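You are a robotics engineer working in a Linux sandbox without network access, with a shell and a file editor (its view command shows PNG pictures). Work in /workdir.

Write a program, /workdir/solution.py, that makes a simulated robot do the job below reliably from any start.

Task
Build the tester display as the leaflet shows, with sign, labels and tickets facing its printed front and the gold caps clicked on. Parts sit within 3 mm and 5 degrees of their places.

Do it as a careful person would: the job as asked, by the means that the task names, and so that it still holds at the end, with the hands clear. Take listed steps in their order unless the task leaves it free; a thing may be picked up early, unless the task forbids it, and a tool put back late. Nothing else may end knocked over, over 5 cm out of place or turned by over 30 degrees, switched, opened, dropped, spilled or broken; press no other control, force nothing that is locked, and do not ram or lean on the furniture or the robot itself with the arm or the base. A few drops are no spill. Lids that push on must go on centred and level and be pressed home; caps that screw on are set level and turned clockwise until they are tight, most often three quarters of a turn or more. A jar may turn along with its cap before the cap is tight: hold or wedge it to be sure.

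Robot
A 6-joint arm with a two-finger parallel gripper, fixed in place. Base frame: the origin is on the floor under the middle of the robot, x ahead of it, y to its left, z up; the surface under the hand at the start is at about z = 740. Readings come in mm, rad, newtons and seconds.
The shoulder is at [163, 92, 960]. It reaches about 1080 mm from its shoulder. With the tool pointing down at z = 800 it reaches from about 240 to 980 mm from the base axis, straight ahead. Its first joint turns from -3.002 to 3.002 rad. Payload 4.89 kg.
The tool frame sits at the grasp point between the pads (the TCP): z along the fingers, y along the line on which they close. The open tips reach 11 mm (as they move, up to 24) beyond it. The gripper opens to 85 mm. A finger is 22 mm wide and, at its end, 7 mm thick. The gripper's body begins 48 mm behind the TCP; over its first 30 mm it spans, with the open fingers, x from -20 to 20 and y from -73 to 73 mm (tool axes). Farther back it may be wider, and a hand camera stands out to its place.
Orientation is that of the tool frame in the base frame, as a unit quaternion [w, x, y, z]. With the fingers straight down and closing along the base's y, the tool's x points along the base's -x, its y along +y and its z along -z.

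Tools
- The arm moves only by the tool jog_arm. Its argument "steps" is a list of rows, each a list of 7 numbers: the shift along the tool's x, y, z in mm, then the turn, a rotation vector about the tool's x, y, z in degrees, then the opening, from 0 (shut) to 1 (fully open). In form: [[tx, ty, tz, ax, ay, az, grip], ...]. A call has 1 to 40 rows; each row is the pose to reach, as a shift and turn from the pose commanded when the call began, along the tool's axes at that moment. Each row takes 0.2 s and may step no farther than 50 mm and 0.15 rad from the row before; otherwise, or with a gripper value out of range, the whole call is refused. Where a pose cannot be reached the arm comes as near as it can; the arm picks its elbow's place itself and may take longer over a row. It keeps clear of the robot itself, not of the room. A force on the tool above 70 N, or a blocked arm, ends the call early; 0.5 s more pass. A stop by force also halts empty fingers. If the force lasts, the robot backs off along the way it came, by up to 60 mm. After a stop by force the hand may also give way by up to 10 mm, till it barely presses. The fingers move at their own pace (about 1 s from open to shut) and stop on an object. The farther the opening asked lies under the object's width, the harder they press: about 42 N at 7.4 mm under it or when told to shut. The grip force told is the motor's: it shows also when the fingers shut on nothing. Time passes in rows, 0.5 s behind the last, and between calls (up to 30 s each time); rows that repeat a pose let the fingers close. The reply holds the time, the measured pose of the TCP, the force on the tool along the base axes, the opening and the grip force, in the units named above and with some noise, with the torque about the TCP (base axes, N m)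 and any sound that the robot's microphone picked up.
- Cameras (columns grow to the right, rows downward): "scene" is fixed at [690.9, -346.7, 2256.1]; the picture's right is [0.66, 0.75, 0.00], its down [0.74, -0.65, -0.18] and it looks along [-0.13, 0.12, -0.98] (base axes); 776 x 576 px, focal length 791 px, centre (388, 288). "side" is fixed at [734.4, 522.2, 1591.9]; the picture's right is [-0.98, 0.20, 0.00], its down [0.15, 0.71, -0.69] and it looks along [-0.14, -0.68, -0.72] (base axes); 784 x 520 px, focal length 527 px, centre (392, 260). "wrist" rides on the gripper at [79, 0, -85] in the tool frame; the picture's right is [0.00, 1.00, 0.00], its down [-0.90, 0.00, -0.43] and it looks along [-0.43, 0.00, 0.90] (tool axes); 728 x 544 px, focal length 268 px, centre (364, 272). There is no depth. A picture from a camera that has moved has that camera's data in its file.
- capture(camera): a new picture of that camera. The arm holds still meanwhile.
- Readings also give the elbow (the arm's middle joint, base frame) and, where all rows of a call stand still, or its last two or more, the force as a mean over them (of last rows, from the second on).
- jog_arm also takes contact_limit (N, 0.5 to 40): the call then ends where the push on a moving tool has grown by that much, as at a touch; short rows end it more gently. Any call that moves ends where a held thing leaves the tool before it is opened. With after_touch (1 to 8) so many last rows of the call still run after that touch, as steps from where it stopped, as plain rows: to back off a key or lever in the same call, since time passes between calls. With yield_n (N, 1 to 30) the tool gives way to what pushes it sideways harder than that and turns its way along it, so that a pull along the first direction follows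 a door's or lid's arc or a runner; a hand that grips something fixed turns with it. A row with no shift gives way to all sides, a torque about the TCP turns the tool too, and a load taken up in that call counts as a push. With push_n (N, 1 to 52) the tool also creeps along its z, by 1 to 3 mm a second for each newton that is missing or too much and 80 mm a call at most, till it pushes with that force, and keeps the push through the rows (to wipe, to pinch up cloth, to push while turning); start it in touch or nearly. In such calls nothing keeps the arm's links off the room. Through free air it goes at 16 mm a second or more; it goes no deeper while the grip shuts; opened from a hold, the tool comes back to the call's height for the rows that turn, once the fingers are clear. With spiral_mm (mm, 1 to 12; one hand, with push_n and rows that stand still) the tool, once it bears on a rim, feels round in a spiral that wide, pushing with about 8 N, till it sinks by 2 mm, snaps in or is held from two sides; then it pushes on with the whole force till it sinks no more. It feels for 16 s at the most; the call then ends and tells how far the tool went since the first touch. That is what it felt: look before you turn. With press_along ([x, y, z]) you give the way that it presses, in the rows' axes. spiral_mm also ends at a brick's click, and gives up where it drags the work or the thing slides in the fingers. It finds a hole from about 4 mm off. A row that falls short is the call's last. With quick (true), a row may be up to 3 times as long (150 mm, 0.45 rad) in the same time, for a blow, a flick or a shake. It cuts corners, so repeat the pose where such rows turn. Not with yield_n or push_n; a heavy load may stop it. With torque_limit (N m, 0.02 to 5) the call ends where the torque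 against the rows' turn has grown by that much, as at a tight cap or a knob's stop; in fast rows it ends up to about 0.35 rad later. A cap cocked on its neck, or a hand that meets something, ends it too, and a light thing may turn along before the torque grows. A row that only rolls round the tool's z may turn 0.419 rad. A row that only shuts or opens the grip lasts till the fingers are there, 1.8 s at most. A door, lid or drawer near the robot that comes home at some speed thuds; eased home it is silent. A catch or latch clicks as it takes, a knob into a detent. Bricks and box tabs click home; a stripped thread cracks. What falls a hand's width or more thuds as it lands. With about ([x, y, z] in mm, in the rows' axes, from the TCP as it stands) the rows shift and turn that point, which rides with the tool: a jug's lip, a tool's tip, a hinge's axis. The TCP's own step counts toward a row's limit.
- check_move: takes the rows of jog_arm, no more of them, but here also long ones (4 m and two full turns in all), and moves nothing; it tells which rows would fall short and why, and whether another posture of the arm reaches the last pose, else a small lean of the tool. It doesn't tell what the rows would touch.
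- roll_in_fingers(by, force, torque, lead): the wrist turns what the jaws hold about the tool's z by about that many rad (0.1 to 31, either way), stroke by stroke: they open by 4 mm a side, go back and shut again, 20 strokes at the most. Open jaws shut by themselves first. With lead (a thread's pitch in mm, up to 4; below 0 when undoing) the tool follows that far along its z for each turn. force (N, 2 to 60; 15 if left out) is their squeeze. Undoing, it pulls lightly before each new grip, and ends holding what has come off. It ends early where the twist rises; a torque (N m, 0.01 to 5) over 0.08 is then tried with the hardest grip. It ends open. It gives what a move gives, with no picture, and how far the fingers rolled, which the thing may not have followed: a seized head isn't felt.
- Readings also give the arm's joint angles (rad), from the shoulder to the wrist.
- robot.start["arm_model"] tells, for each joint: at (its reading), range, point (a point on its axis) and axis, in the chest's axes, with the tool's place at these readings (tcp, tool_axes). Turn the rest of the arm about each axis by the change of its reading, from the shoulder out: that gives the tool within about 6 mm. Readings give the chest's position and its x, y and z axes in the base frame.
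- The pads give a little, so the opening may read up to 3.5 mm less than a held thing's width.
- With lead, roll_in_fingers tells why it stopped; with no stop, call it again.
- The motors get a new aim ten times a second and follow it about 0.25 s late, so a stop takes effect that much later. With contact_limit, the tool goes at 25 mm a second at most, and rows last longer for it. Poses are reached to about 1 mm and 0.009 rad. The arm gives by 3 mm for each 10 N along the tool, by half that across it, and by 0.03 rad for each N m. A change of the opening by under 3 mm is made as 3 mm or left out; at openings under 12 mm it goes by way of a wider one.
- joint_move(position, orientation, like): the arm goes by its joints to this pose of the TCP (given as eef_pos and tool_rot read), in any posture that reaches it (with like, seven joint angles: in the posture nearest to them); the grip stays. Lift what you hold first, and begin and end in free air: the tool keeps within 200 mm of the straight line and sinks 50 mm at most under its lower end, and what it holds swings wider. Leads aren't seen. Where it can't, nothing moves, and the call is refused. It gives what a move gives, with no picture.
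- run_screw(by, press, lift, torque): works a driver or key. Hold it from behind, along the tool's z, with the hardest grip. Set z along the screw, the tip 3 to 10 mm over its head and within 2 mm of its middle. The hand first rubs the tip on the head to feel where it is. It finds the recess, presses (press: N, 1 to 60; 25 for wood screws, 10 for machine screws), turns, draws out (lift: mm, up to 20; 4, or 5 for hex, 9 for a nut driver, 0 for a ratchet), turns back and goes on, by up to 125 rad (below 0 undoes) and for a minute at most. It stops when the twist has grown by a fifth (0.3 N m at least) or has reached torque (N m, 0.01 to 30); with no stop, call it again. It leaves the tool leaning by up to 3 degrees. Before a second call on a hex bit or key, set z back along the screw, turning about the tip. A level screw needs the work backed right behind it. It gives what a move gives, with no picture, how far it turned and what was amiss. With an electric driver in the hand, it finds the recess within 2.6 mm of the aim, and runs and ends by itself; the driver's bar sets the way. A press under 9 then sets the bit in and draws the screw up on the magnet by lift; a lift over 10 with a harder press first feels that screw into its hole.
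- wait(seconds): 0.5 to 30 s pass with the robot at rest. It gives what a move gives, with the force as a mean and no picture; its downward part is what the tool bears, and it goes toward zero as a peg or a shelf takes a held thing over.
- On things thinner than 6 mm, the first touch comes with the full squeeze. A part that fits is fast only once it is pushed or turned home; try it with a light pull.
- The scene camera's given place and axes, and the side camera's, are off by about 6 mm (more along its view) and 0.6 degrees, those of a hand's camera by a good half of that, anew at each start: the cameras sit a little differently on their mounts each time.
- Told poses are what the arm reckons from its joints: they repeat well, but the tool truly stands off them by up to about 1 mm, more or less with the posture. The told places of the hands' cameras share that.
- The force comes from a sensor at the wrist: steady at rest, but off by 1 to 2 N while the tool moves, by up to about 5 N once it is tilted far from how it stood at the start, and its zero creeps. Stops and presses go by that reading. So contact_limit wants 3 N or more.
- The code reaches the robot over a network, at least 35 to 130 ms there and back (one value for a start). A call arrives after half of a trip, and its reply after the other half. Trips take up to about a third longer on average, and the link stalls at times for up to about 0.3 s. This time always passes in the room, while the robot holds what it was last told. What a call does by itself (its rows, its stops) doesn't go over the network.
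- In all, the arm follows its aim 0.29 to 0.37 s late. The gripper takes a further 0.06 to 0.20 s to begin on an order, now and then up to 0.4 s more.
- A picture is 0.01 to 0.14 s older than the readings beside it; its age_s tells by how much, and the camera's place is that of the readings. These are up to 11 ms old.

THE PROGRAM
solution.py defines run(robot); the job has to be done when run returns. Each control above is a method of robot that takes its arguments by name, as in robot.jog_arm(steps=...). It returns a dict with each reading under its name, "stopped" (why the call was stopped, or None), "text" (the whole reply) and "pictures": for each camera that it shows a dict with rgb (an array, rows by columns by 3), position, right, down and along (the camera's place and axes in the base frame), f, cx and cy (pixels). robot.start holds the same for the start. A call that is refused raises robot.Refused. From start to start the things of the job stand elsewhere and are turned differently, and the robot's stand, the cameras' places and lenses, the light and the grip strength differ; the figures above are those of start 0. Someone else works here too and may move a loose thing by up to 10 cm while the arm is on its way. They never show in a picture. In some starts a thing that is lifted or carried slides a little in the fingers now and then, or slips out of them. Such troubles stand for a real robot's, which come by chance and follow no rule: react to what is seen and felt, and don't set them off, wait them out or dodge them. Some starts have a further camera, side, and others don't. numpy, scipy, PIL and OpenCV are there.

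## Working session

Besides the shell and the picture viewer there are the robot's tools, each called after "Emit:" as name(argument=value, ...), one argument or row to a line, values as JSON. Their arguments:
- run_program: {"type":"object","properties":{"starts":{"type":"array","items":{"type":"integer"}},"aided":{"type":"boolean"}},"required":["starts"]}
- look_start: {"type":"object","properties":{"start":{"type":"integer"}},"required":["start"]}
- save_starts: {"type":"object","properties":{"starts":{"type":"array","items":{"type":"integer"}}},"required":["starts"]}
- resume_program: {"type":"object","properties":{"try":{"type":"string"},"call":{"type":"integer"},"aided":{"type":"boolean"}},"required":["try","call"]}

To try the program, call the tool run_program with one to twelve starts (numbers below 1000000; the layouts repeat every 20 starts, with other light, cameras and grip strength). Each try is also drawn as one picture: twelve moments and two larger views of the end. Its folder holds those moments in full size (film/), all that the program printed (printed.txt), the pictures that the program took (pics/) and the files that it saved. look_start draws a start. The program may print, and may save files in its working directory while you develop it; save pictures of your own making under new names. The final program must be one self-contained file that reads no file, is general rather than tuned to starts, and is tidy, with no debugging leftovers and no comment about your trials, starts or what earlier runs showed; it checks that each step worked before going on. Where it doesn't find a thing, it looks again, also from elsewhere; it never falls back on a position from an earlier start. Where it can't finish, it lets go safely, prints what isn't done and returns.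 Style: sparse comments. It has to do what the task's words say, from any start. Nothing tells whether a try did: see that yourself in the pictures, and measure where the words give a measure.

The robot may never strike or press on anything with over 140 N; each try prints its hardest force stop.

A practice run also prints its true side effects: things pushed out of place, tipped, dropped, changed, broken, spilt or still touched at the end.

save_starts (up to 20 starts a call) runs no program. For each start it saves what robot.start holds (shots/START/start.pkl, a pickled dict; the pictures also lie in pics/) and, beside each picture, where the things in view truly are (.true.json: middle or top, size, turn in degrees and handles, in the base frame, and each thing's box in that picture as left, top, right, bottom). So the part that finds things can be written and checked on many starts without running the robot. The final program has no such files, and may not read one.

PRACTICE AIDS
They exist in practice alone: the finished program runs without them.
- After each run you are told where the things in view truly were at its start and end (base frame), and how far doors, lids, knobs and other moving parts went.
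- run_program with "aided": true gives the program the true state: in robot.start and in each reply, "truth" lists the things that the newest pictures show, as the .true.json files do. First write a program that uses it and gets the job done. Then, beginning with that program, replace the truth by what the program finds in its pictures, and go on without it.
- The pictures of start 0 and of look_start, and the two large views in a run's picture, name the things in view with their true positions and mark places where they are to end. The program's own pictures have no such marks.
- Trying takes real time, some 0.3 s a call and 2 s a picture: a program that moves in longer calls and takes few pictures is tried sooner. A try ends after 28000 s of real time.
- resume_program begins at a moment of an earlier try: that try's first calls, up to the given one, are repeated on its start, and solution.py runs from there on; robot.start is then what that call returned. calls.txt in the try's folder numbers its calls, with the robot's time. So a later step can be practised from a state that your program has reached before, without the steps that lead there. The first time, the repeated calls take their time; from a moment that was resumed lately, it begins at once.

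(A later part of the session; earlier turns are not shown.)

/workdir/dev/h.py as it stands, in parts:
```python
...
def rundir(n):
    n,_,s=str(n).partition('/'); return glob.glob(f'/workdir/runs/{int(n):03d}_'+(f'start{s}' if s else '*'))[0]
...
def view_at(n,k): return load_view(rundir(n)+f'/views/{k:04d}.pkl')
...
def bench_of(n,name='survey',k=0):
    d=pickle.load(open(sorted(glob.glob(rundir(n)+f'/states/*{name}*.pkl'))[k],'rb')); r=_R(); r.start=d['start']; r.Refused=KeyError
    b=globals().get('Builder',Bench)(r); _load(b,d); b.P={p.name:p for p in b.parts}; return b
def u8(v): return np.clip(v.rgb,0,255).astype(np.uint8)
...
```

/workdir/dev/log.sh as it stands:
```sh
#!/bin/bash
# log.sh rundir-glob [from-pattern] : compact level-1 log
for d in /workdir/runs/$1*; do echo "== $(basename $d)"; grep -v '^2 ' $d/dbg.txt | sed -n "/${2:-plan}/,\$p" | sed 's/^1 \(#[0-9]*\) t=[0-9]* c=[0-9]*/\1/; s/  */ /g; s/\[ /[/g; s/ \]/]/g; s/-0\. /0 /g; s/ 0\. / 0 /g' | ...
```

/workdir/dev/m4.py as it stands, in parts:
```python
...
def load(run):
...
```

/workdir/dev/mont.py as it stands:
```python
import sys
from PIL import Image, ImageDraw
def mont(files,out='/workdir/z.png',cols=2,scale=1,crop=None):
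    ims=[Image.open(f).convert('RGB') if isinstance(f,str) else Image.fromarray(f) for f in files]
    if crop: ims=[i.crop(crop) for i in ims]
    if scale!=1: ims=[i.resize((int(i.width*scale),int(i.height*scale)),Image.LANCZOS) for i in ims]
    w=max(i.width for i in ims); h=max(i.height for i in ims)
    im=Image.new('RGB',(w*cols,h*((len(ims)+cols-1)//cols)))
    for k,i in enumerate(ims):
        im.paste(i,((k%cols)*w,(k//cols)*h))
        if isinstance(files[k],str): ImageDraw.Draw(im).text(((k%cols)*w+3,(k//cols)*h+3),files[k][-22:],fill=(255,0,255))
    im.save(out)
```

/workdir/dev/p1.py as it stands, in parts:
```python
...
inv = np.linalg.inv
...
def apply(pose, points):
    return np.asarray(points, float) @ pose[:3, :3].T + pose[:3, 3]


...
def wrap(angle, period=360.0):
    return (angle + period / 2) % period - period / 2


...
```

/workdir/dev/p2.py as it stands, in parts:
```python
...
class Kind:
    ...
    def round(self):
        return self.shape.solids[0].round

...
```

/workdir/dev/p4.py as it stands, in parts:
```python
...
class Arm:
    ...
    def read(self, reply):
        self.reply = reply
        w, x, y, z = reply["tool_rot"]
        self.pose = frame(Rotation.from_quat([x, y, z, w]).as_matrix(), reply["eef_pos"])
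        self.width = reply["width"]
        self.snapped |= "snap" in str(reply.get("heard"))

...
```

View /workdir/runs/018_start0/film.png

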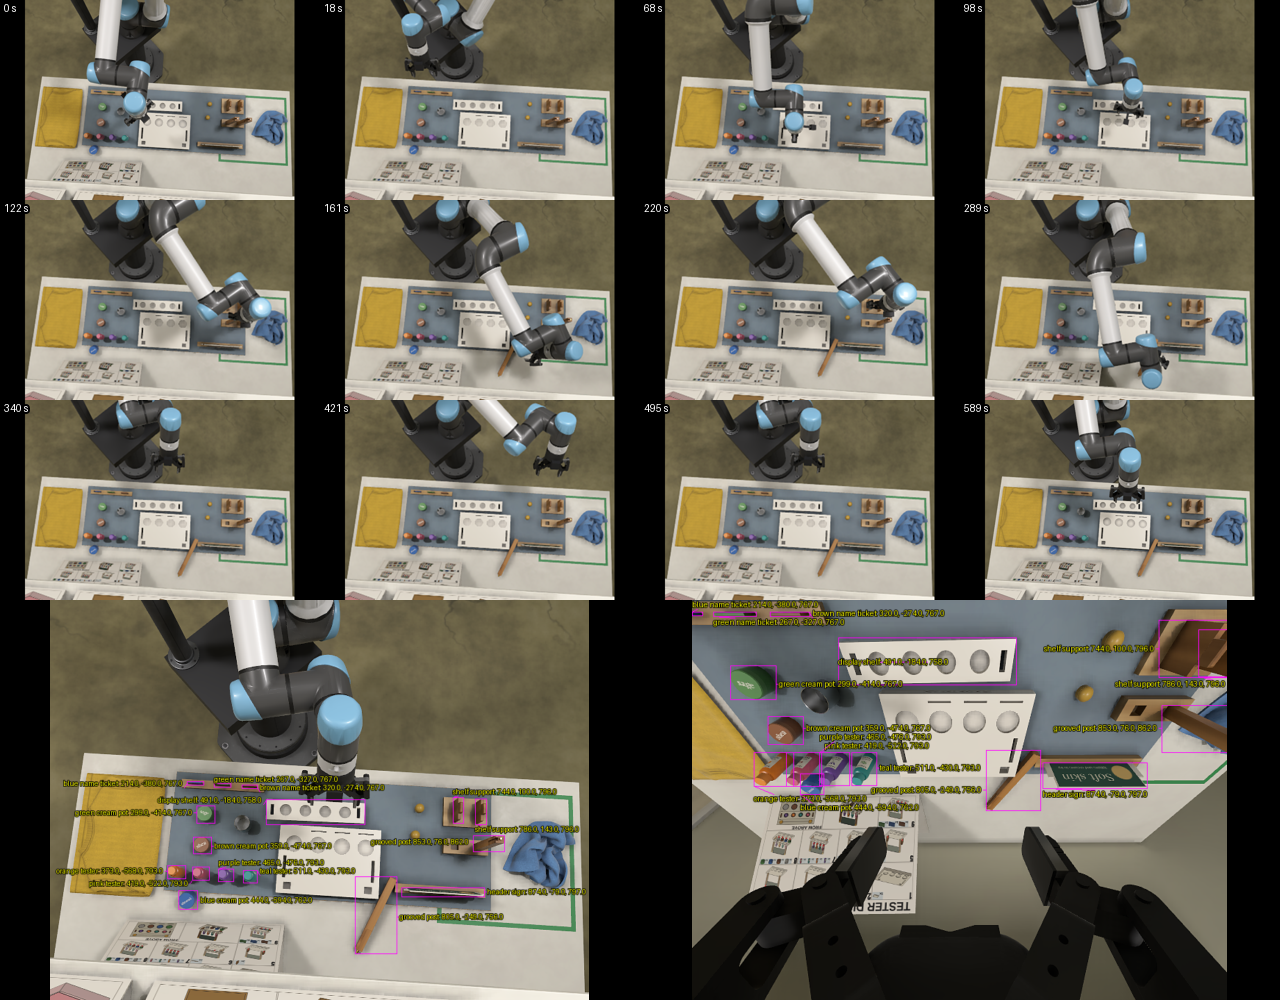

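```bash
cd /workdir && W=190 dev/log.sh 018_start18 "plan sign" | head -22;  W=190 dev/log.sh 018_start28 "plan right cap" | head -24
```

```text
== 018_start18
#77 plan sign width 3 slants 35.08 35.00 yaw 89.90 goal 0 [-6. 137. 158. 0 0 -0.] 13.65
#83 hover [0.6 0.69 0.29 0 0 0.03] 0.87
#90 gripped 2.90 [-2.00 0.00 -0.80] [-0.47 0.05 -0.06 -0.11 -0.06 0.25]
#92 TROUBLE a move stopped (stopped in row 11: the held thing left the tool; the commanded pose is now the measured one)
#109 again left cap 0.60
#109 located sign [-465.35 -153.26 4.24 -4.4 0.06 -2.28] 0.17
#109 blobs [[0.01 [-308. 175. -7.]]]
#119 searched sign [-416.08 175.76 21.9] 135.37 0.26
#120 TROUBLE the sign isn't to be found
#136 again left cap 0.58
#136 located sign [-461.18 -152.39 4.3 -3.87 0 -2.34] 0.18
#136 blobs [[0.01 [-308. 175. -7.]]]
#146 searched sign [-330.92 192.36 -14.71] 141.05 0.09
#147 TROUBLE the sign isn't to be found
#163 again left cap 0.58
#163 located sign [-464.22 -152.45 4.76 -3.77 0 -2.27] 0.17
#163 blobs [[0.00 [-310. 175. -7.]]]
#173 searched sign [-387.12 167.28 30.84] 140.85 0.20
#174 TROUBLE the sign isn't to be found
#190 again left cap 0.58
#190 located sign [-461.54 -152.77 4.36 -3.81 0 -2.17] 0.17
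== 018_start28
#151 plan right cap width 24.80 slants 0.00 0.00 yaw 80.00 goal 0 [102. 137. 219. 0 0 -0.] 0.96
#153 hover [0.52 -0.08 -0.11 0 0. 0.] 0.92
#160 gripped 24.80 [0.40 0.00 0.00] [-0.43 0.05 0.51 0.15 0.29 -0.15]
#163 in hand [0.27 0.23 0.54 -0.02 -0.03 0.] 0.82 wide [-0.22 0.17 1.34 -0.02 -1.4 0.] 0.75 24.80
#170 descent [0.00 0.00] 0.80 [0.00 -1.20 0.50] None
#171 click None [1.10 -0.80 21.90]
#175 SEEN right cap [-0.57 0.15 0.49 0.01 -0.01 0.] 0.97 1
#181 top press snap [0.00 0.30 32.40] [0.35 0.28 2.41 -1.16 0 -0.08]
#182 TROUBLE a move fell short
#198 again steel cup 0.65
#200 UNSEEN right cap 0.00
#206 top press None [0.10 -0.80 31.70] [0.97 0.67 2.33 -0.74 0.03 0.1]
#207 TROUBLE a move fell short
#223 again steel cup 0.66
#225 UNSEEN right cap 0.00
#226 plan left support width 8 slants 15.00 15.00 yaw 0.00 goal 0 [-124. 87. 8. 0 0 -0.] 2.61
#229 hover [0.04 -0.22 -0.03 0 0. -0.36] 0.84
#233 gripped 8.00 [1.30 -0.30 -0.70] [0.25 -0.76 0.81 0.06 0.06 0.13]
#236 in hand [-0.52 0.34 0.05 -0.02 -0.06 0.1] 0.74 wide [-1.69 0.27 2.61 -0.03 0.78 0.15] 0.69 8.00
#240 descent [0.00 0.00] 0.31 [0.70 -0.80 0.30] None
#244 SEEN left support [-0.21 0.64 -0.14 0.25 0.17 -0.05] 0.95 1
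#245 plan right support width 8 slants 15.00 15.00 yaw 0.00 goal 0 [113. 86. 8. 0 0 -0.] 2.31
#247 hover [-0.21 -0.22 0.06 0 0. -0.1] 0.84
```

View /workdir/runs/018_start18/film.png

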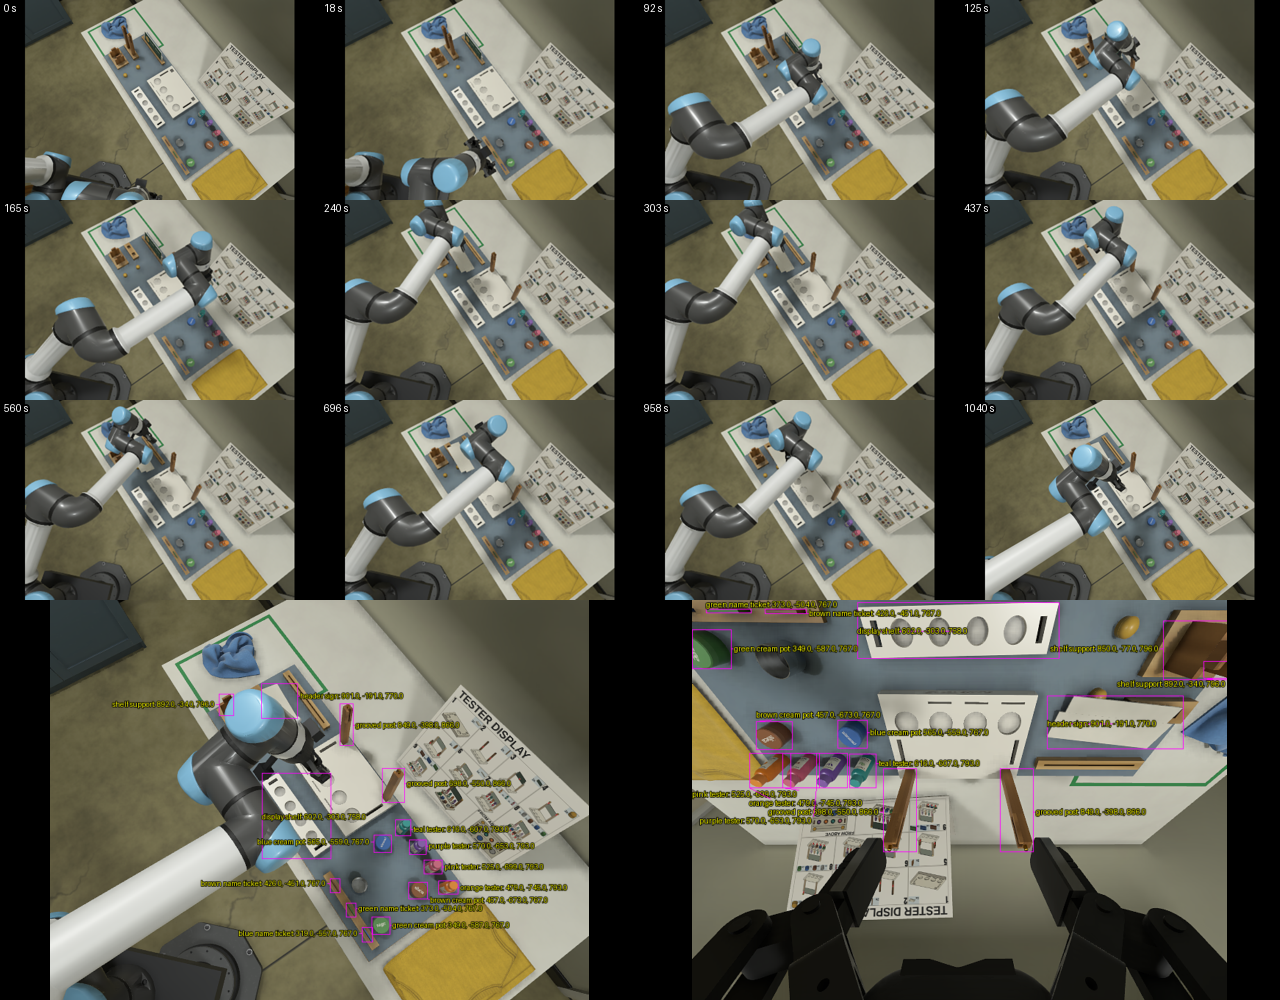

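```bash
cd /workdir && grep -E '^. #(17[0-9]|18[0-3]) ' runs/018_start28/dbg.txt | cut -c1-230; grep -E '^#(181|182) ' runs/018_start28/texts.txt | cut -c1-500; grep -n "push_n" -B8 -A8 dev/old/p6.py | head -50
```

```text
2 #170 t=329 c=53   jog 4 {'contact_limit': 4} [-0.13 -0.1  -0.   -0.04 -0.16  0.19] [0.00 -1.20 0.50] 24.80 37.90 stopped in row 4: the force on the tool changed by as much as was asked; the commanded pos 
1 #170 t=329 c=53 descent [0.00 0.00] 0.80 [0.00 -1.20 0.50] None
2 #171 t=331 c=53   jog 7 {'contact_limit': 24} [  0.15  -0.07 -12.4    0.61  -0.31   0.19] [1.10 -0.80 21.90] 24.50 38.60 None 
1 #171 t=331 c=53 click None [1.10 -0.80 21.90]
2 #172 t=333 c=53   jog 1 {} [ -0.01  -0.54 -12.7    0.61  -0.31   0.19] [0.40 -0.80 -0.10] 36.50 0.00 None 
2 #173 t=335 c=53   jog 8 {} [-0.14  0.26 -0.    0.08  0.24  0.19] [1.30 -0.40 -0.80] 36.50 0.00 None 
2 #174 t=336 c=53   jog 1 {} [-0.16  0.27  0.1   0.06  0.18  0.14] [1.10 -0.40 -1.00] 36.50 0.10 None 
1 #175 t=336 c=53 SEEN right cap [-0.57  0.15  0.49  0.01 -0.01  0.  ] 0.97 1
2 #175 t=336 c=54  travel 0.12 85 34 [105.44 139.16 289.49] [15.12 18.00]
2 #176 t=344 c=54   jog 34 {} [ 0.39  0.46 -0.04  0.19  0.32 -0.2 ] [0.30 -0.10 -1.30] 36.50 0.10 None 
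2 #177 t=346 c=54   jog 1 {} [ 0.29  0.35 -0.03  0.14  0.24 -0.15] [0.60 -0.30 -1.20] 0.00 35.60 None 
2 #178 t=347 c=54   jog 2 {} [ 0.21  0.39 -0.31 -0.27 -0.03 -0.16] [0.40 -0.30 -0.60] 0.00 35.70 None 
2 #179 t=348 c=54   jog 1 {} [ 0.39  0.47  0.13 -0.2  -0.02 -0.12] [0.20 -0.30 -1.20] 0.00 35.50 None 
2 #180 t=349 c=54   jog 4 {'contact_limit': 4} [ 0.42  0.35 -0.07 -0.2  -0.02 -0.12] [0.60 -0.10 0.10] 0.00 34.10 stopped in row 4: the force on the tool changed by as much as was asked; the commanded pos 
2 #181 t=352 c=54   jog 10 {'push_n': 32, 'press_along': [np.float64(0.1737883042783865), np.float64(-0.0010258628155380674), np.float64(0.9847825003022377)]} [-0.  0.  0.  0. -0.  0.] [0.00 0.30 32.40] 0.00 33.60 None snap
1 #181 t=352 c=54 top press snap [0.00 0.30 32.40] [ 0.35  0.28  2.41 -1.16  0.   -0.08]
2 #182 t=354 c=54   jog 4 {} [ 2.96 -0.08 18.39  1.26  0.1   0.19] [0.50 0.30 -0.90] 0.00 34.90 None 
1 #182 t=354 c=54 TROUBLE a move fell short
2 #183 t=356 c=54   jog 3 {'contact_limit': 10} [ 0.59 -0.55  0.2  -0.01  0.07  0.07] [0.30 -1.20 -1.20] 0.00 35.40 None 
#181 time: 352.2
#182 time: 353.7
247-        arm = self.arm
248-        arm.grip(0)
249-        tool = frame(arm.aim[:3, :3])
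250-        edge = np.sign(tool[2, 0].round(1)) * -9
251-        on_top = shift(*apply(cap.pose, CAP.shape.height * UP) - apply(tool, (edge, 0, tip_reach(0)))) @ tool
252-        for force in (32, 50):
253-            arm.settle(raised(on_top, 6))
254-            arm.advance(-12 * UP, 4, 3)
255:            arm.jog([arm.aim] * 10, push_n=force, press_along=list(-arm.aim[2, :3]))
256-            dbg("top press", arm.reply.get("heard"), arm.reply["force"], untwist(inv(on_top) @ arm.pose))  #dbg
257-            arm.glide(raised(on_top, 12), 10)
258-            if arm.snapped:
259-                return
260-        raise Trouble(f"the {cap.name} doesn't click")
261-
262-    def let_go(self, grasp, pose):
263-        arm, part = self.arm, self.held
```

```bash
cd /workdir && W=170 dev/log.sh 018_start21 "plan right cap" | grep -v -E "again|neighbour" | head -130
```

```text
== 018_start21
#351 plan right cap width 24.80 slants 0.00 0.00 yaw -80.00 goal 0 [102. 137. 218. 0 0 -0.] 0.95
#353 hover [0.7 0.14 -0.08 0 0 0.] 0.92
#360 gripped 24.70 [0.00 0.70 0.00] [0.09 0.73 -0.1 0.05 -0.1 0.02]
#363 in hand [0.18 0.05 0.08 0 0.01 -0.] 0.26 wide [-4.54 0 -2.83 0 0.17 0.] 0.23 22.30
#363 TROUBLE the right cap isn't in the fingers as it should be
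#364 plan right cap width 24.80 slants 0.10 0.10 yaw -80.00 goal None [-220. -100. 0 0 0 -0.] 4.90
#366 in hand [0.09 -0.01 0.05 0 0. 0.] 0.13 wide [-5.5 -0.06 -1.87 0.01 -0.12 0.] 0.27 22.30
#368 set down -4.55
#385 located right cap [-212.34 -98.77 0.13 0 0 0.] 0.58
#385 blobs [[1.44 [-214. -100. 14.]] [0.27 [472. -23. 74.]]]
#395 searched right cap [-215.56 -94.38 12.68] 85.64 0.54
#407 searched right cap [512.93 -28.8 46.8] 23.87 0.56
#408 plan right cap width 24.80 slants 0.00 0.00 yaw -80.00 goal 0 [102. 137. 218. 0 0 -0.] 0.95
#411 hover [-0.15 -0.31 -0.03 0 0 0.] 0.54
#415 gripped 21.60 [0.00 0.40 -0.50] [0.13 0.07 -0.05 0.11 -0.2 0.12]
#418 in hand [0.28 0.05 0.24 0 0 -0.] 0.52 wide [-5.14 0.05 6.02 0 -3.23 -0.] 0.70 21.60
#418 SLID
#418 plan right cap width 24.80 slants 0.28 2.98 yaw -80.00 goal None [102. 137. 218. 0 0 -0.] 1.10
#420 in hand [-0.02 0.03 0.04 0.01 0 -0.] 0.60 wide [-0.93 -0.05 1.73 0.02 -0.42 0.01] 0.65 21.60
#424 descent [0.00 0.00] 1.25 [-0.10 0.80 1.30] None
#425 click None [-0.60 0.60 0.80]
#429 UNSEEN right cap 0.41
#434 top press None [-1.00 0.50 31.30] [2.65 0.92 15.22 -0.61 -0.16 -0.08]
#435 TROUBLE a move fell short
#453 UNSEEN right cap 0.00
#458 top press None [0.60 1.90 32.80] [2.36 0.52 15.07 -0.81 -0.04 0.25]
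#459 TROUBLE a move fell short
#477 UNSEEN right cap 0.00
#478 plan left support width 8 slants 15.00 15.00 yaw 0.00 goal 0 [-124. 87. 8. 0 0 -0.] 2.40
#481 hover [-0.02 0.34 0.19 0 0. 0.23] 0.94
#488 gripped 7.90 [1.40 0.90 -0.30] [0.21 -0.19 0.39 0.04 -0.04 0.1]
#491 in hand [-0.15 -0.44 0.38 -0.11 -0.15 -0.07] 0.64 wide [0.76 -0.44 -2.09 -0.17 -1.07 -0.06] 0.78 7.90
#495 descent [0.00 0.00] -0.20 [0.60 0.10 0.40] None
#499 SEEN left support [-0.68 -0.18 0.6 0.21 0.24 0.17] 0.99 1
#500 plan right support width 8 slants 15.00 15.00 yaw 0.00 goal 0 [112. 87. 8. 0 0 -0.] 2.39
#502 hover [0.2 0.42 0.21 0 0. 0.29] 0.89
#511 gripped 7.90 [1.50 0.80 -0.30] [-0.65 0.36 0.11 0.03 -0.3 -0.06]
#514 in hand [-0.13 -0.43 -0.44 -0.11 -0.02 -0.12] 0.77 wide [0.39 -0.41 -1.57 -0.1 -0.46 -0.11] 0.83 7.90
#518 descent [0.00 0.00] 1.10 [0.60 0.60 0.80] None
#522 SEEN right support [-0.34 -0.47 0.59 -0.04 0.25 0.29] 0.98 1
#523 plan shelf width 31 slants 9.00 9.00 yaw 0.02 goal 0 [-6. 86. 74. 0 0 0.] 1.23
#526 hover [-0.01 0.18 -0.07 0 0 0.05] 0.98
#532 gripped 30.70 [1.10 0.10 1.20] [-0.09 0.24 -0.26 0.02 0.1 -0.15]
#535 in hand [0.23 -0.46 0.01 0 -0.07 -0.01] 0.88 wide [0.23 -0.46 0 0 -0.09 -0.01] 0.88 30.70
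#539 descent [0.00 0.00] 0.07 [0.70 0.00 0.00] None
#543 SEEN shelf [0.08 -0.36 -0.16 -0.07 -0.02 -0.12] 0.89 1
#544 plan pink tester width 30 slants 10.00 10.00 yaw -10.00 goal 0 [-87. 87. 80. 0 0 -0.] 1.78
#546 hover [0.01 -0.2 0.15 0 0 -0.] 0.94
#546 facing 0.25
#553 gripped 29.50 [0.70 0.00 0.60] [0.23 -0.28 -0.19 -0.21 0.12 0.15]
#556 in hand [-0.09 -0.67 -0.39 -0.4 0.12 0.08] 0.88 wide [0.11 -0.65 -0.67 -0.39 0.06 0.07] 0.91 29.50
#556 in hand facing -0.75
#562 descent [0.00 0.00] 1.27 [0.40 -0.10 0.50] None
#563 push 1.27 [1.00 -0.70 0.40]
#567 SEEN pink tester [-0.02 0.26 0.67 0.05 0.06 1.] 0.91 1
#568 plan teal tester width 30 slants 10.00 10.00 yaw 30.00 goal 0 [-33. 86. 80. 0 0 -0.] 2.06
#571 hover [0.12 0.23 0.29 0 0 -0.] 0.94
#571 facing 2.50
#575 gripped 29.50 [-0.30 -0.20 -0.80] [-0.01 0.23 0.8 -0.05 0.14 -0.07]
#577 TROUBLE a move stopped (stopped in row 7: the held thing left the tool; the commanded pose is now the measured one)
#594 located teal tester [214.37 106.96 0.43 0 0 0.] 0.92
#595 plan teal tester width 30 slants 10.00 10.00 yaw 30.00 goal 0 [-33. 86. 80. 0 0 -0.] 2.04
#598 hover [0.11 0.11 0.43 0 0 -0.] 0.94
#598 facing 2.50
#608 gripped 29.50 [0.30 0.30 -0.70] [-0.42 -0.29 -0.14 -0.11 -0.11 0.2]
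#611 in hand [-0.31 -0.51 -0.37 -0.25 0.07 0.04] 0.91 wide [-0.24 -0.51 -0.49 -0.25 0.04 0.04] 0.90 29.50
#611 in hand facing 0.50
#615 descent [0.00 0.00] 1.20 [0.70 -0.10 -0.20] None
#619 SEEN teal tester [-0.28 -1.03 1.24 -0.07 0.12 0.25] 0.93 1
#620 plan orange tester width 30 slants 10.00 10.00 yaw 30.00 goal 0 [21. 87. 80. 0 0 -0.] 1.78
#623 hover [-0.09 -0.24 0.34 0 0 -0.] 0.95
#623 facing -1.75
#631 gripped 29.50 [0.80 0.10 -0.60] [0.14 -0.08 -0.74 0.09 0.01 -0.2]
#634 in hand [-0.33 -0.56 -0.42 -0.73 0.06 0.13] 0.90 wide [-0.21 -0.54 -0.61 -0.73 0 0.13] 0.90 29.50
#634 in hand facing -0.25
#638 descent [0.00 0.00] 1.16 [0.90 0.60 0.50] None
#642 SEEN orange tester [-0.13 -0.61 1.73 0.01 0.13 0.25] 0.98 1
#643 plan purple tester width 30 slants 10.00 10.00 yaw 30.00 goal 0 [75. 86. 80. 0 0 -0.] 1.74
#646 hover [-0.01 0.03 0.27 0 0 -0.] 0.94
#646 facing -1.50
#651 gripped 29.50 [0.20 0.20 -0.10] [-0.05 0.2 0.04 -0.05 0.08 0.04]
#654 in hand [0.08 -0.49 -0.16 -0.43 0.1 0.08] 0.90 wide [0.21 -0.48 -0.34 -0.43 0.07 0.08] 0.89 29.50
#654 in hand facing 0.75
#658 descent [0.00 0.00] 0.87 [1.40 0.20 -0.50] None
#662 SEEN purple tester [0.25 -1.14 1.17 -0.06 0.14 0.5] 0.87 1
#663 plan green pot width 42 slants 10.00 10.00 yaw 0.00 goal 0 [-102. 25. 18. 0 0 -0.] 2.24
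#667 hover [0.36 0.08 0.09 0 0 -0.] 0.87
#667 facing 171.21
#667 plan green pot width 42 slants 10.00 10.00 yaw 0.00 goal 0 [-102. 25. 18. 0 0 -0.] 1.45
#670 hover [-0.07 0.05 0.08 0 0 -0.] 0.76
#670 facing -0.53
#676 gripped 42.00 [1.30 0.70 0.10] [0.1 0.38 -0.64 0.16 -0.19 0.25]
#679 in hand [-0.01 -0.39 0.29 -0.03 0.04 0.01] 0.81 wide [-0.21 -0.42 0.58 -0.08 0.1 0.02] 0.84 42.00
#679 in hand facing 0.89
#683 descent [0.00 0.00] -1.25 [0.90 0.00 -0.20] None
#687 SEEN green pot [0.32 -0.02 -0.05 0.13 0.19 1.19] 0.84 1
#688 no plan blue pot 1
#688 plan blue pot width 42 slants 6.93 10.00 yaw 150.00 goal None [100. -100. 0 0 0 0.] 7.65
#691 hover [-0.22 -0.77 0.1 -0.03 -0.1 -0.35] 0.92
#691 facing -0.82
#701 gripped 41.50 [0.50 0.10 0.10] [-0.81 -0.53 -0.64 0.26 0.03 0.04]
#703 TROUBLE a move stopped (stopped in row 40: the held thing left the tool; the commanded pose is now the measured one)
#720 located blue pot [105.88 -89.45 0.1 0 0 0.] 0.86
#721 plan blue pot width 42 slants 10.00 10.00 yaw 0.00 goal 0 [-38. 25. 18. 0 0 -0.] 4.83
#724 hover [-0.27 0.25 -0.04 0 0 0.] 0.90
#724 facing -0.28
#732 gripped 42.00 [1.10 -0.10 0.50] [-0.07 0.22 -0.52 0.13 -0.06 0.22]
#735 in hand [0.56 -0.48 0.4 -0.03 -0.03 0.01] 0.72 wide [0.89 -0.43 0.65 -0.03 -1.59 0.01] 0.83 41.50
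#735 in hand facing 5.07
#739 descent [0.00 0.00] -0.66 [1.10 0.40 -1.10] None
#743 SEEN blue pot [-0.08 -0.44 0.02 0.17 0.08 0.16] 0.80 1
#744 plan brown pot width 42 slants 10.00 10.00 yaw -0.00 goal 0 [26. 25. 18. 0 0 -0.] 4.50
#747 hover [-0.08 0.05 -0.22 0 0 0.] 0.97
#747 facing -0.09
#751 gripped 41.50 [0.30 0.30 -1.00] [-0.04 -0.37 -0.71 0.37 0.31 -0.05]
#754 in hand [-0.61 -0.11 -0.24 0.13 -0.06 -0.02] 0.75 wide [-1.06 -0.25 0.26 0.06 -0.08 -0.01] 0.71 41.50
#754 in hand facing -0.58
#759 in hand [0.13 -0.04 -0.05 0.3 -0.04 -0.05] 0.64 wide [-1.16 -0.31 0.58 -0.04 3.08 0.01] 0.83 41.50
#759 in hand facing -0.22
#764 in hand [0.12 0.02 -0.07 0.23 0.05 -0.04] 0.64 wide [-1.19 -0.14 0.26 0.02 4.27 -0.] 0.71 41.50
#764 in hand facing 0.48
#767 TROUBLE the brown pot doesn't go in
#768 plan brown pot width 42 slants 9.60 9.66 yaw 0.26 goal None [20. -100. 0 0 0 -0.] 4.67
#770 in hand [0.61 -0.02 0.43 0.22 0.13 -0.03] 0.66 wide [-0.85 -0.23 1.04 -0.02 4.65 0.01] 0.75 41.50
#772 set down 0.86
#790 plan brown pot width 42 slants 10.00 10.00 yaw -0.00 goal 0 [26. 25. 18. 0 0 -0.] 4.14
#793 hover [0.43 0.03 -0.02 0 0 0.] 0.83
#793 facing -2.61
#799 gripped 41.50 [1.60 0.10 0.70] [0.57 0.2 -0.81 -0.01 -0.02 0.26]
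```

```bash
cd /workdir && W=150 dev/log.sh 018_start21 "plan" | grep -v -E "again|neighbour" | sed '/plan right cap/q' | awk '/descent/{n++; if(n%6) next} {print}' | head -80
```

```text
== 018_start21
#31 plan left post width 20 slants 0.00 0.00 yaw -0.00 goal 0 [-113. 137. 8. 0 0 -0.] 0.00
#35 hover [0.21 0.23 0.04 0 0. -0.24] 0.94
#45 gripped 19.90 [-0.20 -0.40 -0.10] [0.35 0.46 0.3 0.21 -0.09 0.18]
#48 in hand [-0.24 -0.33 0.01 -0.18 -0.05 -0.05] 0.76 wide [-0.81 -0.31 0.97 -0.11 1.39 -0.04] 0.79 19.90
#57 SEEN left post [0.03 -0.24 -0.91 -0.07 0.04 0.17] 0.94 1
#58 plan right post width 20 slants 0.00 0.00 yaw -0.00 goal 0 [102. 137. 8. 0 0 180.] 0.90
#61 hover [-0.07 -0.09 -0.13 0 0 -0.87] 0.98
#65 gripped 19.90 [0.10 0.20 0.50] [0.5 0.06 -0.19 -0.13 -0.32 0.13]
#69 in hand [1.05 -0.48 0.74 0.13 0.22 -0.06] 0.74 wide [-0.53 -0.51 3.39 0.12 1.26 -0.04] 0.70 19.90
#80 SEEN right post [-0.4 -0.16 -0.04 -0.02 0.01 -0.06] 0.94 1
#81 plan sign width 3 slants 2.88 0.00 yaw -89.98 goal 0 [-6. 137. 158. 0 0 -0.] 1.21
#86 hover [0.11 0.51 0.29 0 0 0.03] 0.96
#90 gripped 2.90 [-0.90 0.70 0.00] [0.2 -0.03 -0.56 0.18 -0.21 0.]
#93 in hand [0 0.26 0 0.06 0 -0.02] 0.48 wide [-1.94 0.27 1.12 0.09 -3.13 -0.02] 0.77 2.90
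#93 SLID
#93 plan sign width 3 slants 0.04 2.91 yaw 269.98 goal None [-6. 137. 158. 0 0 -0.] 1.20
#95 in hand [0 -0.03 -0.02 0.14 -0.01 -0.19] 0.69 wide [3.89 0.05 -2.13 0.26 -6.4 -0.24] 0.90 2.90
#100 sign entry False 60.95 [-1.50 -1.60 4.90] -0.12
#101 sign entry True 59.58 [-0.30 -1.50 2.70] -0.25
#104 in hand [0.03 -0.09 -0.03 -0.13 0.01 0.04] 0.43 wide [3.65 0.11 -3.28 -0.14 14.05 -0.01] 0.79 2.90
#104 SLID
#104 host left post [0.16 0.11 -0.09 -0.05 0.01 0.39] 0.97
#104 host right post [-0.01 0.01 0 0.18 -0.54 0.11] 0.98
#104 plan sign width 3 slants 2.67 11.13 yaw 269.86 goal None [-5. 137. 158. 0 0 0.] 1.84
#106 in hand [0.23 0.04 -0.26 0 0.29 -0.01] 0.68 wide [3.04 0.15 2.89 -0.04 2.41 -0.08] 0.75 2.90
#106 host left post [0.26 0.14 -0.15 -0.04 -0.05 0.41] 0.95
#106 host right post [-0.01 0.01 -0.07 0.08 -0.08 0.25] 0.98
#111 sign entry False 62.48 [0.10 -0.30 0.60] 0.00
#112 sign entry False 61.78 [-0.30 -0.70 0.90] 0.07
#113 sign entry False 51.09 [0.70 -0.60 0.40] -0.06
#114 sign entry False 46.89 [0.30 -0.20 0.80] -0.06
#115 sign down 0.09 [-1.60 -1.40 -0.40]
#119 SEEN sign [-1.19 0.84 -0.59 0.05 -0.19 -0.11] 0.59 1
#120 plan left cap width 24.80 slants 0.00 0.00 yaw -80.00 goal 0 [-113. 137. 218. 0 0 -0.] 0.94
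#123 hover [0.04 0.15 -0.1 0 0 0.] 0.98
#128 gripped 24.70 [-0.80 -0.10 0.70] [0.33 -0.29 0.47 -0.15 -0.21 0.12]
#131 in hand [0.38 -0.3 0.39 0.02 -0.01 0.] 0.88 wide [0.77 -0.29 0.19 0.02 -2.57 0.] 0.90 24.70
#148 descent [-0.40 0.69] 8.70 [-0.30 0.30 0.10] None
#163 in hand [-0.05 0.01 0.05 0 -0.01 -0.] 0.88 wide [-0.15 0.02 0.24 0 -0.28 -0.] 0.88 24.70
#163 host left post [0. -0.03 0.02 -0.36 2.63 0.11] 0.46
#178 descent [0.40 0.69] 8.18 [-0.50 -0.50 0.70] None
#205 descent [1.29 0.94] 8.17 [-0.40 -0.10 -0.10] None
#227 descent [-0.49 -1.52] 7.88 [-0.10 0.30 0.40] None
#239 in hand [-0.07 0.06 -0.17 0.01 0.01 -0.] 0.95 wide [-0.11 0.04 -0.35 0 1.49 -0.] 0.97 24.70
#239 host left post [0. -0.01 0.02 -0.5 2.73 0.09] 0.45
#254 descent [-0.40 0.69] 7.70 [-0.10 0.20 0.40] None
#282 descent [0.49 1.52] 7.30 [-0.20 -0.30 1.20] None
#300 descent [0.49 -1.52] 7.20 [0.10 0.10 0.70] None
#325 descent [-1.25 2.17] 8.80 [0.10 0.40 0.40] None
#345 descent [1.25 -2.17] 1.70 [-0.10 0.10 1.30] None
#346 click snap [-0.50 0.70 19.30]
#350 SEEN left cap [-0.21 -0.01 0.6 0.03 -0.03 0.] 0.95 1
#351 plan right cap width 24.80 slants 0.00 0.00 yaw -80.00 goal 0 [102. 137. 218. 0 0 -0.] 0.95
```

View /workdir/runs/018_start21/film.png

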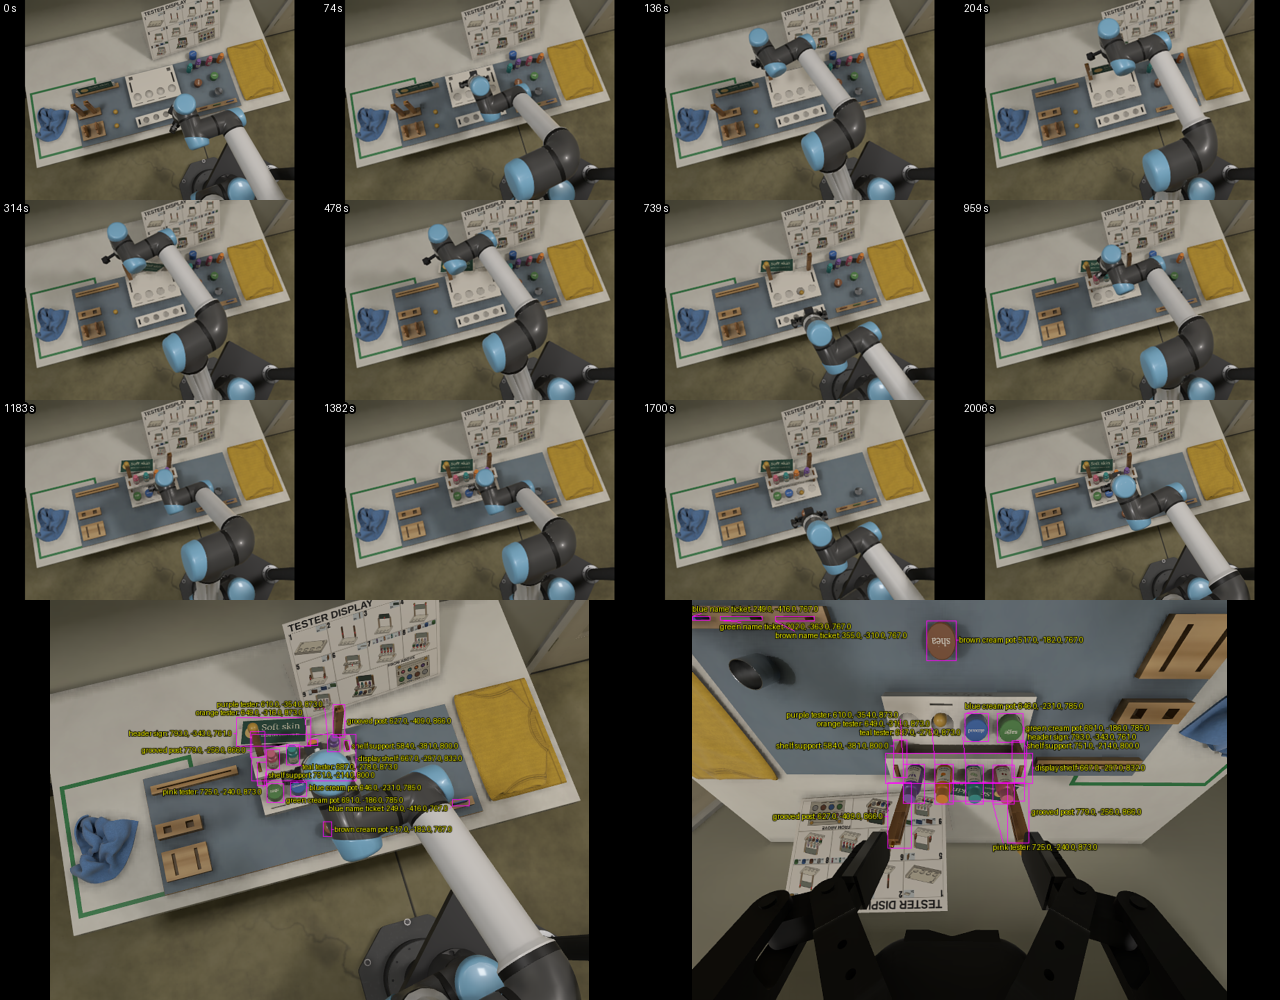

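```bash
cd /workdir && python3 - <<'E'
exec(open('dev/h.py').read())
r='18/21'
b=bench_of(r,'before_left_cap')
ims=[]
for n in (93,95,104,106,119,131,163,239,350,363):
    v=view_at(r,n); T=pickle.load(open(rundir(r)+f'/truth/{n:04d}.pkl','rb'))
    T=T if isinstance(T,list) else T['things']
    print(n,[(t['name'][:6],apply(inv(b.base),t['centre']).round(1),round(wrap(t['yaw']+135),1),t.get('tilt')) for t in T if t['name'] in('header sign','grooved post')])
    ims.append(cv2.resize(u8(v),(546,408)))
ims=ims[:9]
cv2.imwrite('/tmp/a.png',np.vstack([np.hstack(ims[i:i+3]) for i in range(0,len(ims),3)])[...,::-1])
E
```

```text
93 [('groove', array([106.8,  71.6,  91. ]), -180.0, 0), ('groove', array([-107.5,   70.9,   91. ]), 0.0, 0), ('header', array([ -1.4,  10.1, 242. ]), 0.0, 1)]
95 [('groove', array([106.8,  71.6,  91. ]), -180.0, 0), ('groove', array([-107.5,   70.9,   91. ]), 0.0, 0), ('header', array([ -5. ,  12.2, 244. ]), 0.0, 3)]
104 [('groove', array([106.8,  71.6,  91. ]), -180.0, 0), ('groove', array([-108.2,   71.6,   91. ]), 0.0, 0), ('header', array([-15.6,  11.5, 249. ]), 0.0, 21)]
106 [('groove', array([106.8,  71.6,  91. ]), -180.0, 0), ('groove', array([-108.2,   71.6,   91. ]), 0.0, 0), ('header', array([ -0.7,  10.8, 244. ]), 0.0, 7)]
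119 [('groove', array([106.1,  70.9,  91. ]), -180.0, 0), ('groove', array([-113.8,   71.6,   92. ]), 0.0, 3), ('header', array([ -2.1,  71.6, 100. ]), 0.0, 41)]
131 [('groove', array([106.1,  70.9,  91. ]), -180.0, 0), ('groove', array([-113.8,   71.6,   92. ]), 0.0, 3), ('header', array([ -2.1,  71.6, 100. ]), 0.0, 41)]
163 [('groove', array([106.1,  70.9,  91. ]), -180.0, 0), ('groove', array([-113.8,   71.6,   92. ]), 0.0, 3), ('header', array([ -2.8,  72.3, 100. ]), 0.0, 41)]
239 [('groove', array([106.1,  70.9,  91. ]), -180.0, 0), ('groove', array([-113.1,   72.3,   92. ]), 0.0, 3), ('header', array([ -2.8,  72.3, 100. ]), -1.0, 41)]
350 [('groove', array([106.1,  70.9,  91. ]), -180.0, 0), ('groove', array([-108.9,   70.9,   91. ]), 2.0, 0), ('header', array([-57.3, 142.3, -14. ]), -14.0, 107)]
363 [('groove', array([106.1,  70.9,  91. ]), -180.0, 0), ('groove', array([-108.9,   70.9,   91. ]), 2.0, 0), ('header', array([-57.3, 142.3, -14. ]), -14.0, 107)]
```

View /tmp/a.png

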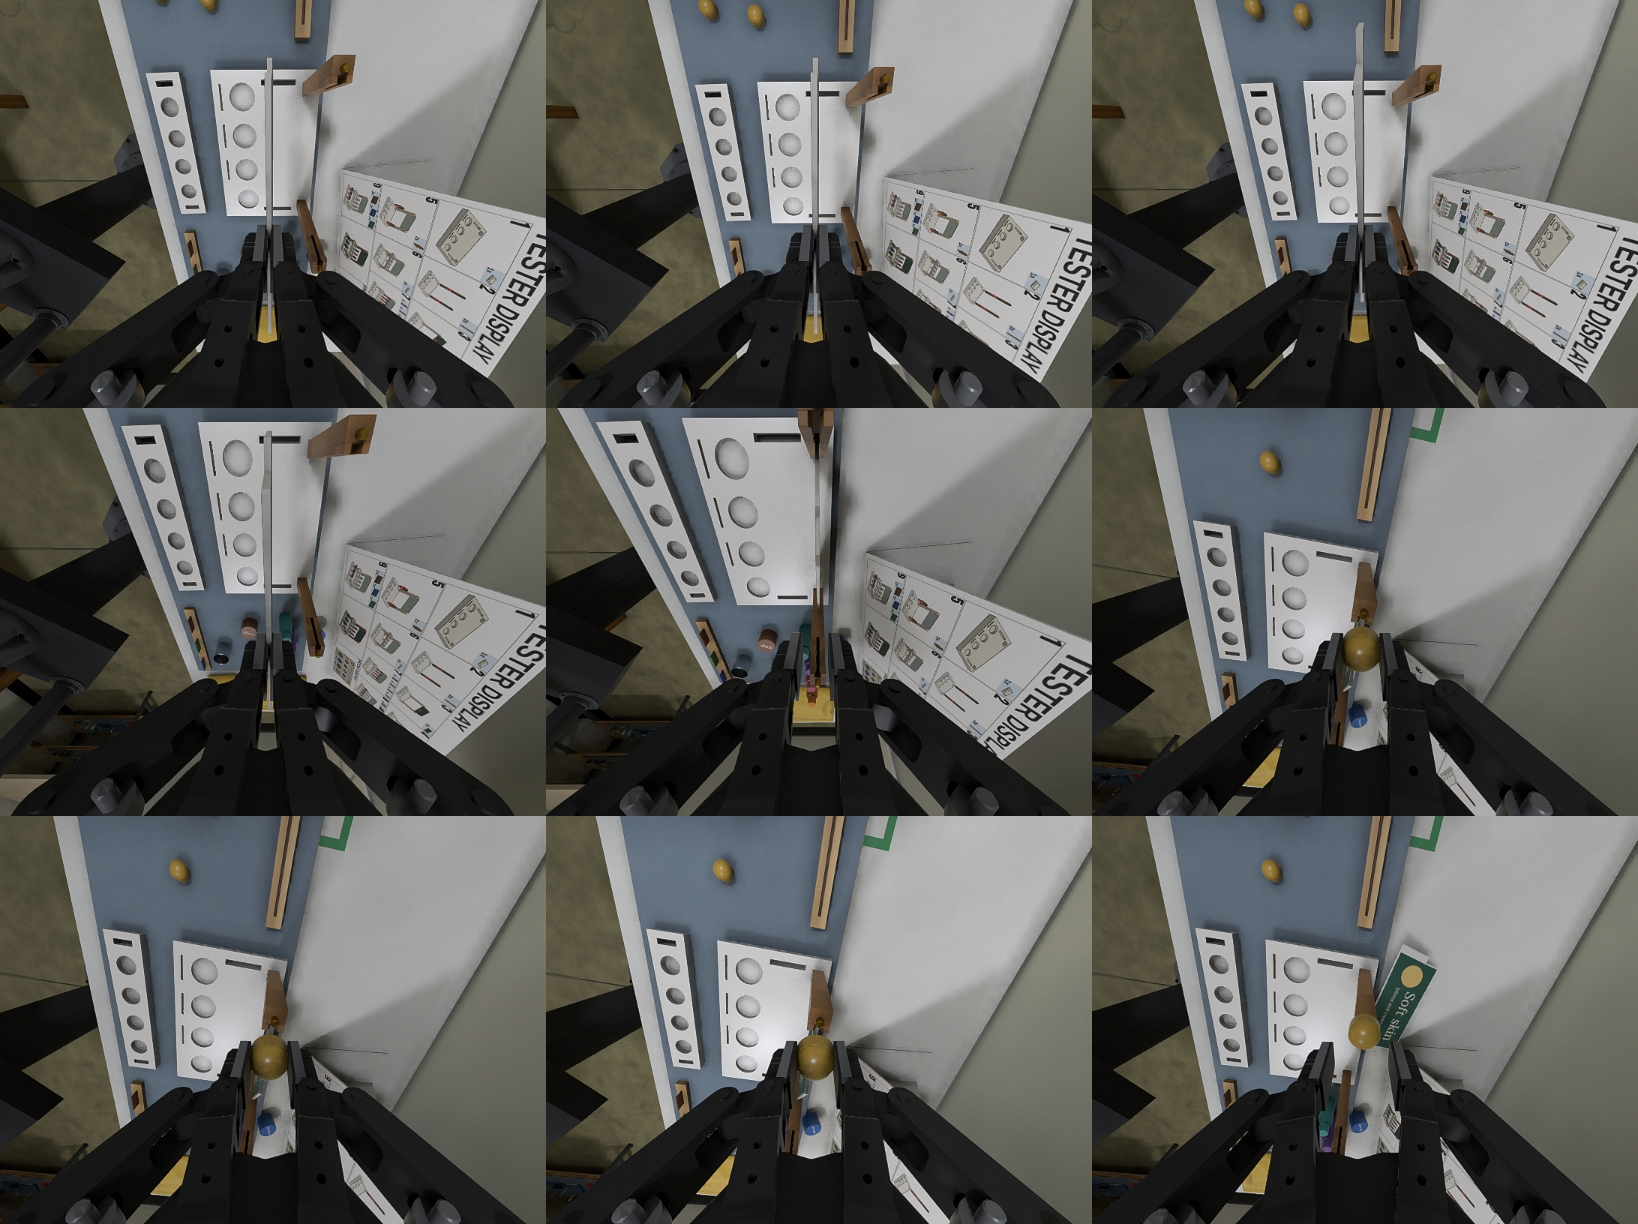

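```bash
cd /workdir && W=170 dev/log.sh 018_start7 "plan right support" | grep -v -E "again|neighbour" | sed '/plan shelf/q' | head -40;  W=170 dev/log.sh 018_start7 "plan green ticket" | grep -v -E "again|neighbour" | head -32
```

```text
== 018_start7
#194 plan right support width 8 slants 15.00 15.00 yaw 0.00 goal 0 [114. 81. 8. 0 0 -1.] 2.67
#196 hover [0.02 0.17 0 0 0. -0.63] 0.90
#203 gripped 8.10 [0.40 0.50 -0.10] [-0.18 -0.24 -0.18 0.07 -0.09 0.02]
#205 TROUBLE a move stopped (stopped in row 15: the held thing left the tool; the commanded pose is now the measured one)
#222 located right support [-160.9 -46.67 3.95 0 0 -0.51] 0.15
#222 blobs [[0.85 [-149. -43. 26.]] [0.48 [-115. 94. 67.]] [0.48 [-361. 0 36.]] [0.30 [384. 96. 69.]] [0.21 [102. 120. 85.]]]
#232 searched right support [-147.26 -42.83 19.36] 89.66 0.84
#233 plan right support width 28 slants 46.92 55.00 yaw -90.00 goal 0 [114. 81. 8. 0 0 -1.] 20.75
#236 hover [-0.18 -0.22 -0.06 -0.21 0.14 -0.] 0.93
#240 gripped 27.90 [-2.20 1.80 -0.50] [0.13 -0.47 -0.08 0.09 -0.12 0.03]
#244 in hand [0 0.38 0.34 -0.05 -0.69 -0.12] 0.89 wide [-0.19 0.34 0.36 -0.02 -3.43 -0.01] 0.85 27.90
#249 descent [0.00 0.00] -0.59 [-3.40 3.10 -0.90] None
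#253 SEEN right support [-0.06 -0.1 -0.76 0.25 -0.15 -0.17] 0.93 1
#254 plan shelf width 31 slants 9.00 9.00 yaw -0.14 goal 180 [-5. 83. 74. 0 0 179.] 1.26
== 018_start7
#449 plan green ticket width 40 slants 0.00 0.00 yaw 0.00 goal 0 [-102. -15. 18. 0 0 -1.] 0.89
#453 hover [-0.2 -0.33 0.07 0 0 -0.39] 0.88
#453 marks green ticket -0.03 0.00
#459 gripped 40.00 [-0.30 -0.50 0.00] [-0.27 -0.01 -0.17 -0.04 -0.11 -0.15]
#462 in hand [-0.17 0.18 0.22 -0.02 -0.1 -0.05] 0.51 wide [-1.25 0.34 1.6 0.02 -1.28 -0.03] 0.82 40.00
#462 SLID
#466 descent [0.00 0.00] 6.48 [-0.10 -0.30 0.50] None
#471 descent [0.80 0.00] 6.58 [0.60 0.00 0.10] None
#476 descent [0.40 0.69] 6.48 [0.30 -0.20 0.40] None
#479 descent [-0.40 0.69] 6.28 [0.60 -1.10 0.20] None
#483 descent [-0.80 0.00] 6.18 [0.20 -0.10 0.30] None
#489 descent [-0.40 -0.69] 6.28 [0.20 -0.60 -0.30] None
#494 descent [0.40 -0.69] 6.18 [0.40 -0.30 0.50] None
#498 in hand [-0.04 0.07 -0.34 -0.01 0.16 0.03] 0.64 wide [-0.02 0.07 -0.71 0.01 1.88 0.] 0.81 40.00
#502 descent [0.00 0.00] 6.07 [0.60 0.00 0.00] None
#508 descent [0.80 0.00] 6.07 [0.00 -0.30 0.30] None
#513 descent [0.40 0.69] 5.87 [0.20 -0.40 0.00] None
#516 descent [-0.40 0.69] 5.77 [0.10 0.10 0.00] None
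#521 descent [-0.80 0.00] 5.77 [0.30 -0.30 -0.30] None
#524 descent [-0.40 -0.69] 5.77 [-0.10 -0.40 -0.30] None
#527 descent [0.40 -0.69] 5.67 [-0.20 -0.20 0.10] None
#530 descent [1.60 0.00] 5.47 [-0.40 -0.40 0.20] None
#531 push 5.47 [0.00 -0.40 0.00]
#534 descent [1.29 0.94] 5.47 [0.00 -0.30 -0.20] None
#535 push 5.47 [0.60 -0.60 -0.40]
#538 descent [0.49 1.52] 5.27 [-0.10 -0.70 -0.20] None
#539 push 5.27 [-0.50 -0.90 -0.30]
#542 descent [-0.49 1.52] 5.17 [-0.40 -0.50 -0.10] None
#543 push 5.06 [0.40 -0.70 0.30]
#549 descent [-1.29 0.94] 5.06 [-0.40 -0.50 0.40] None
#550 push 5.06 [0.30 -0.60 0.00]
```

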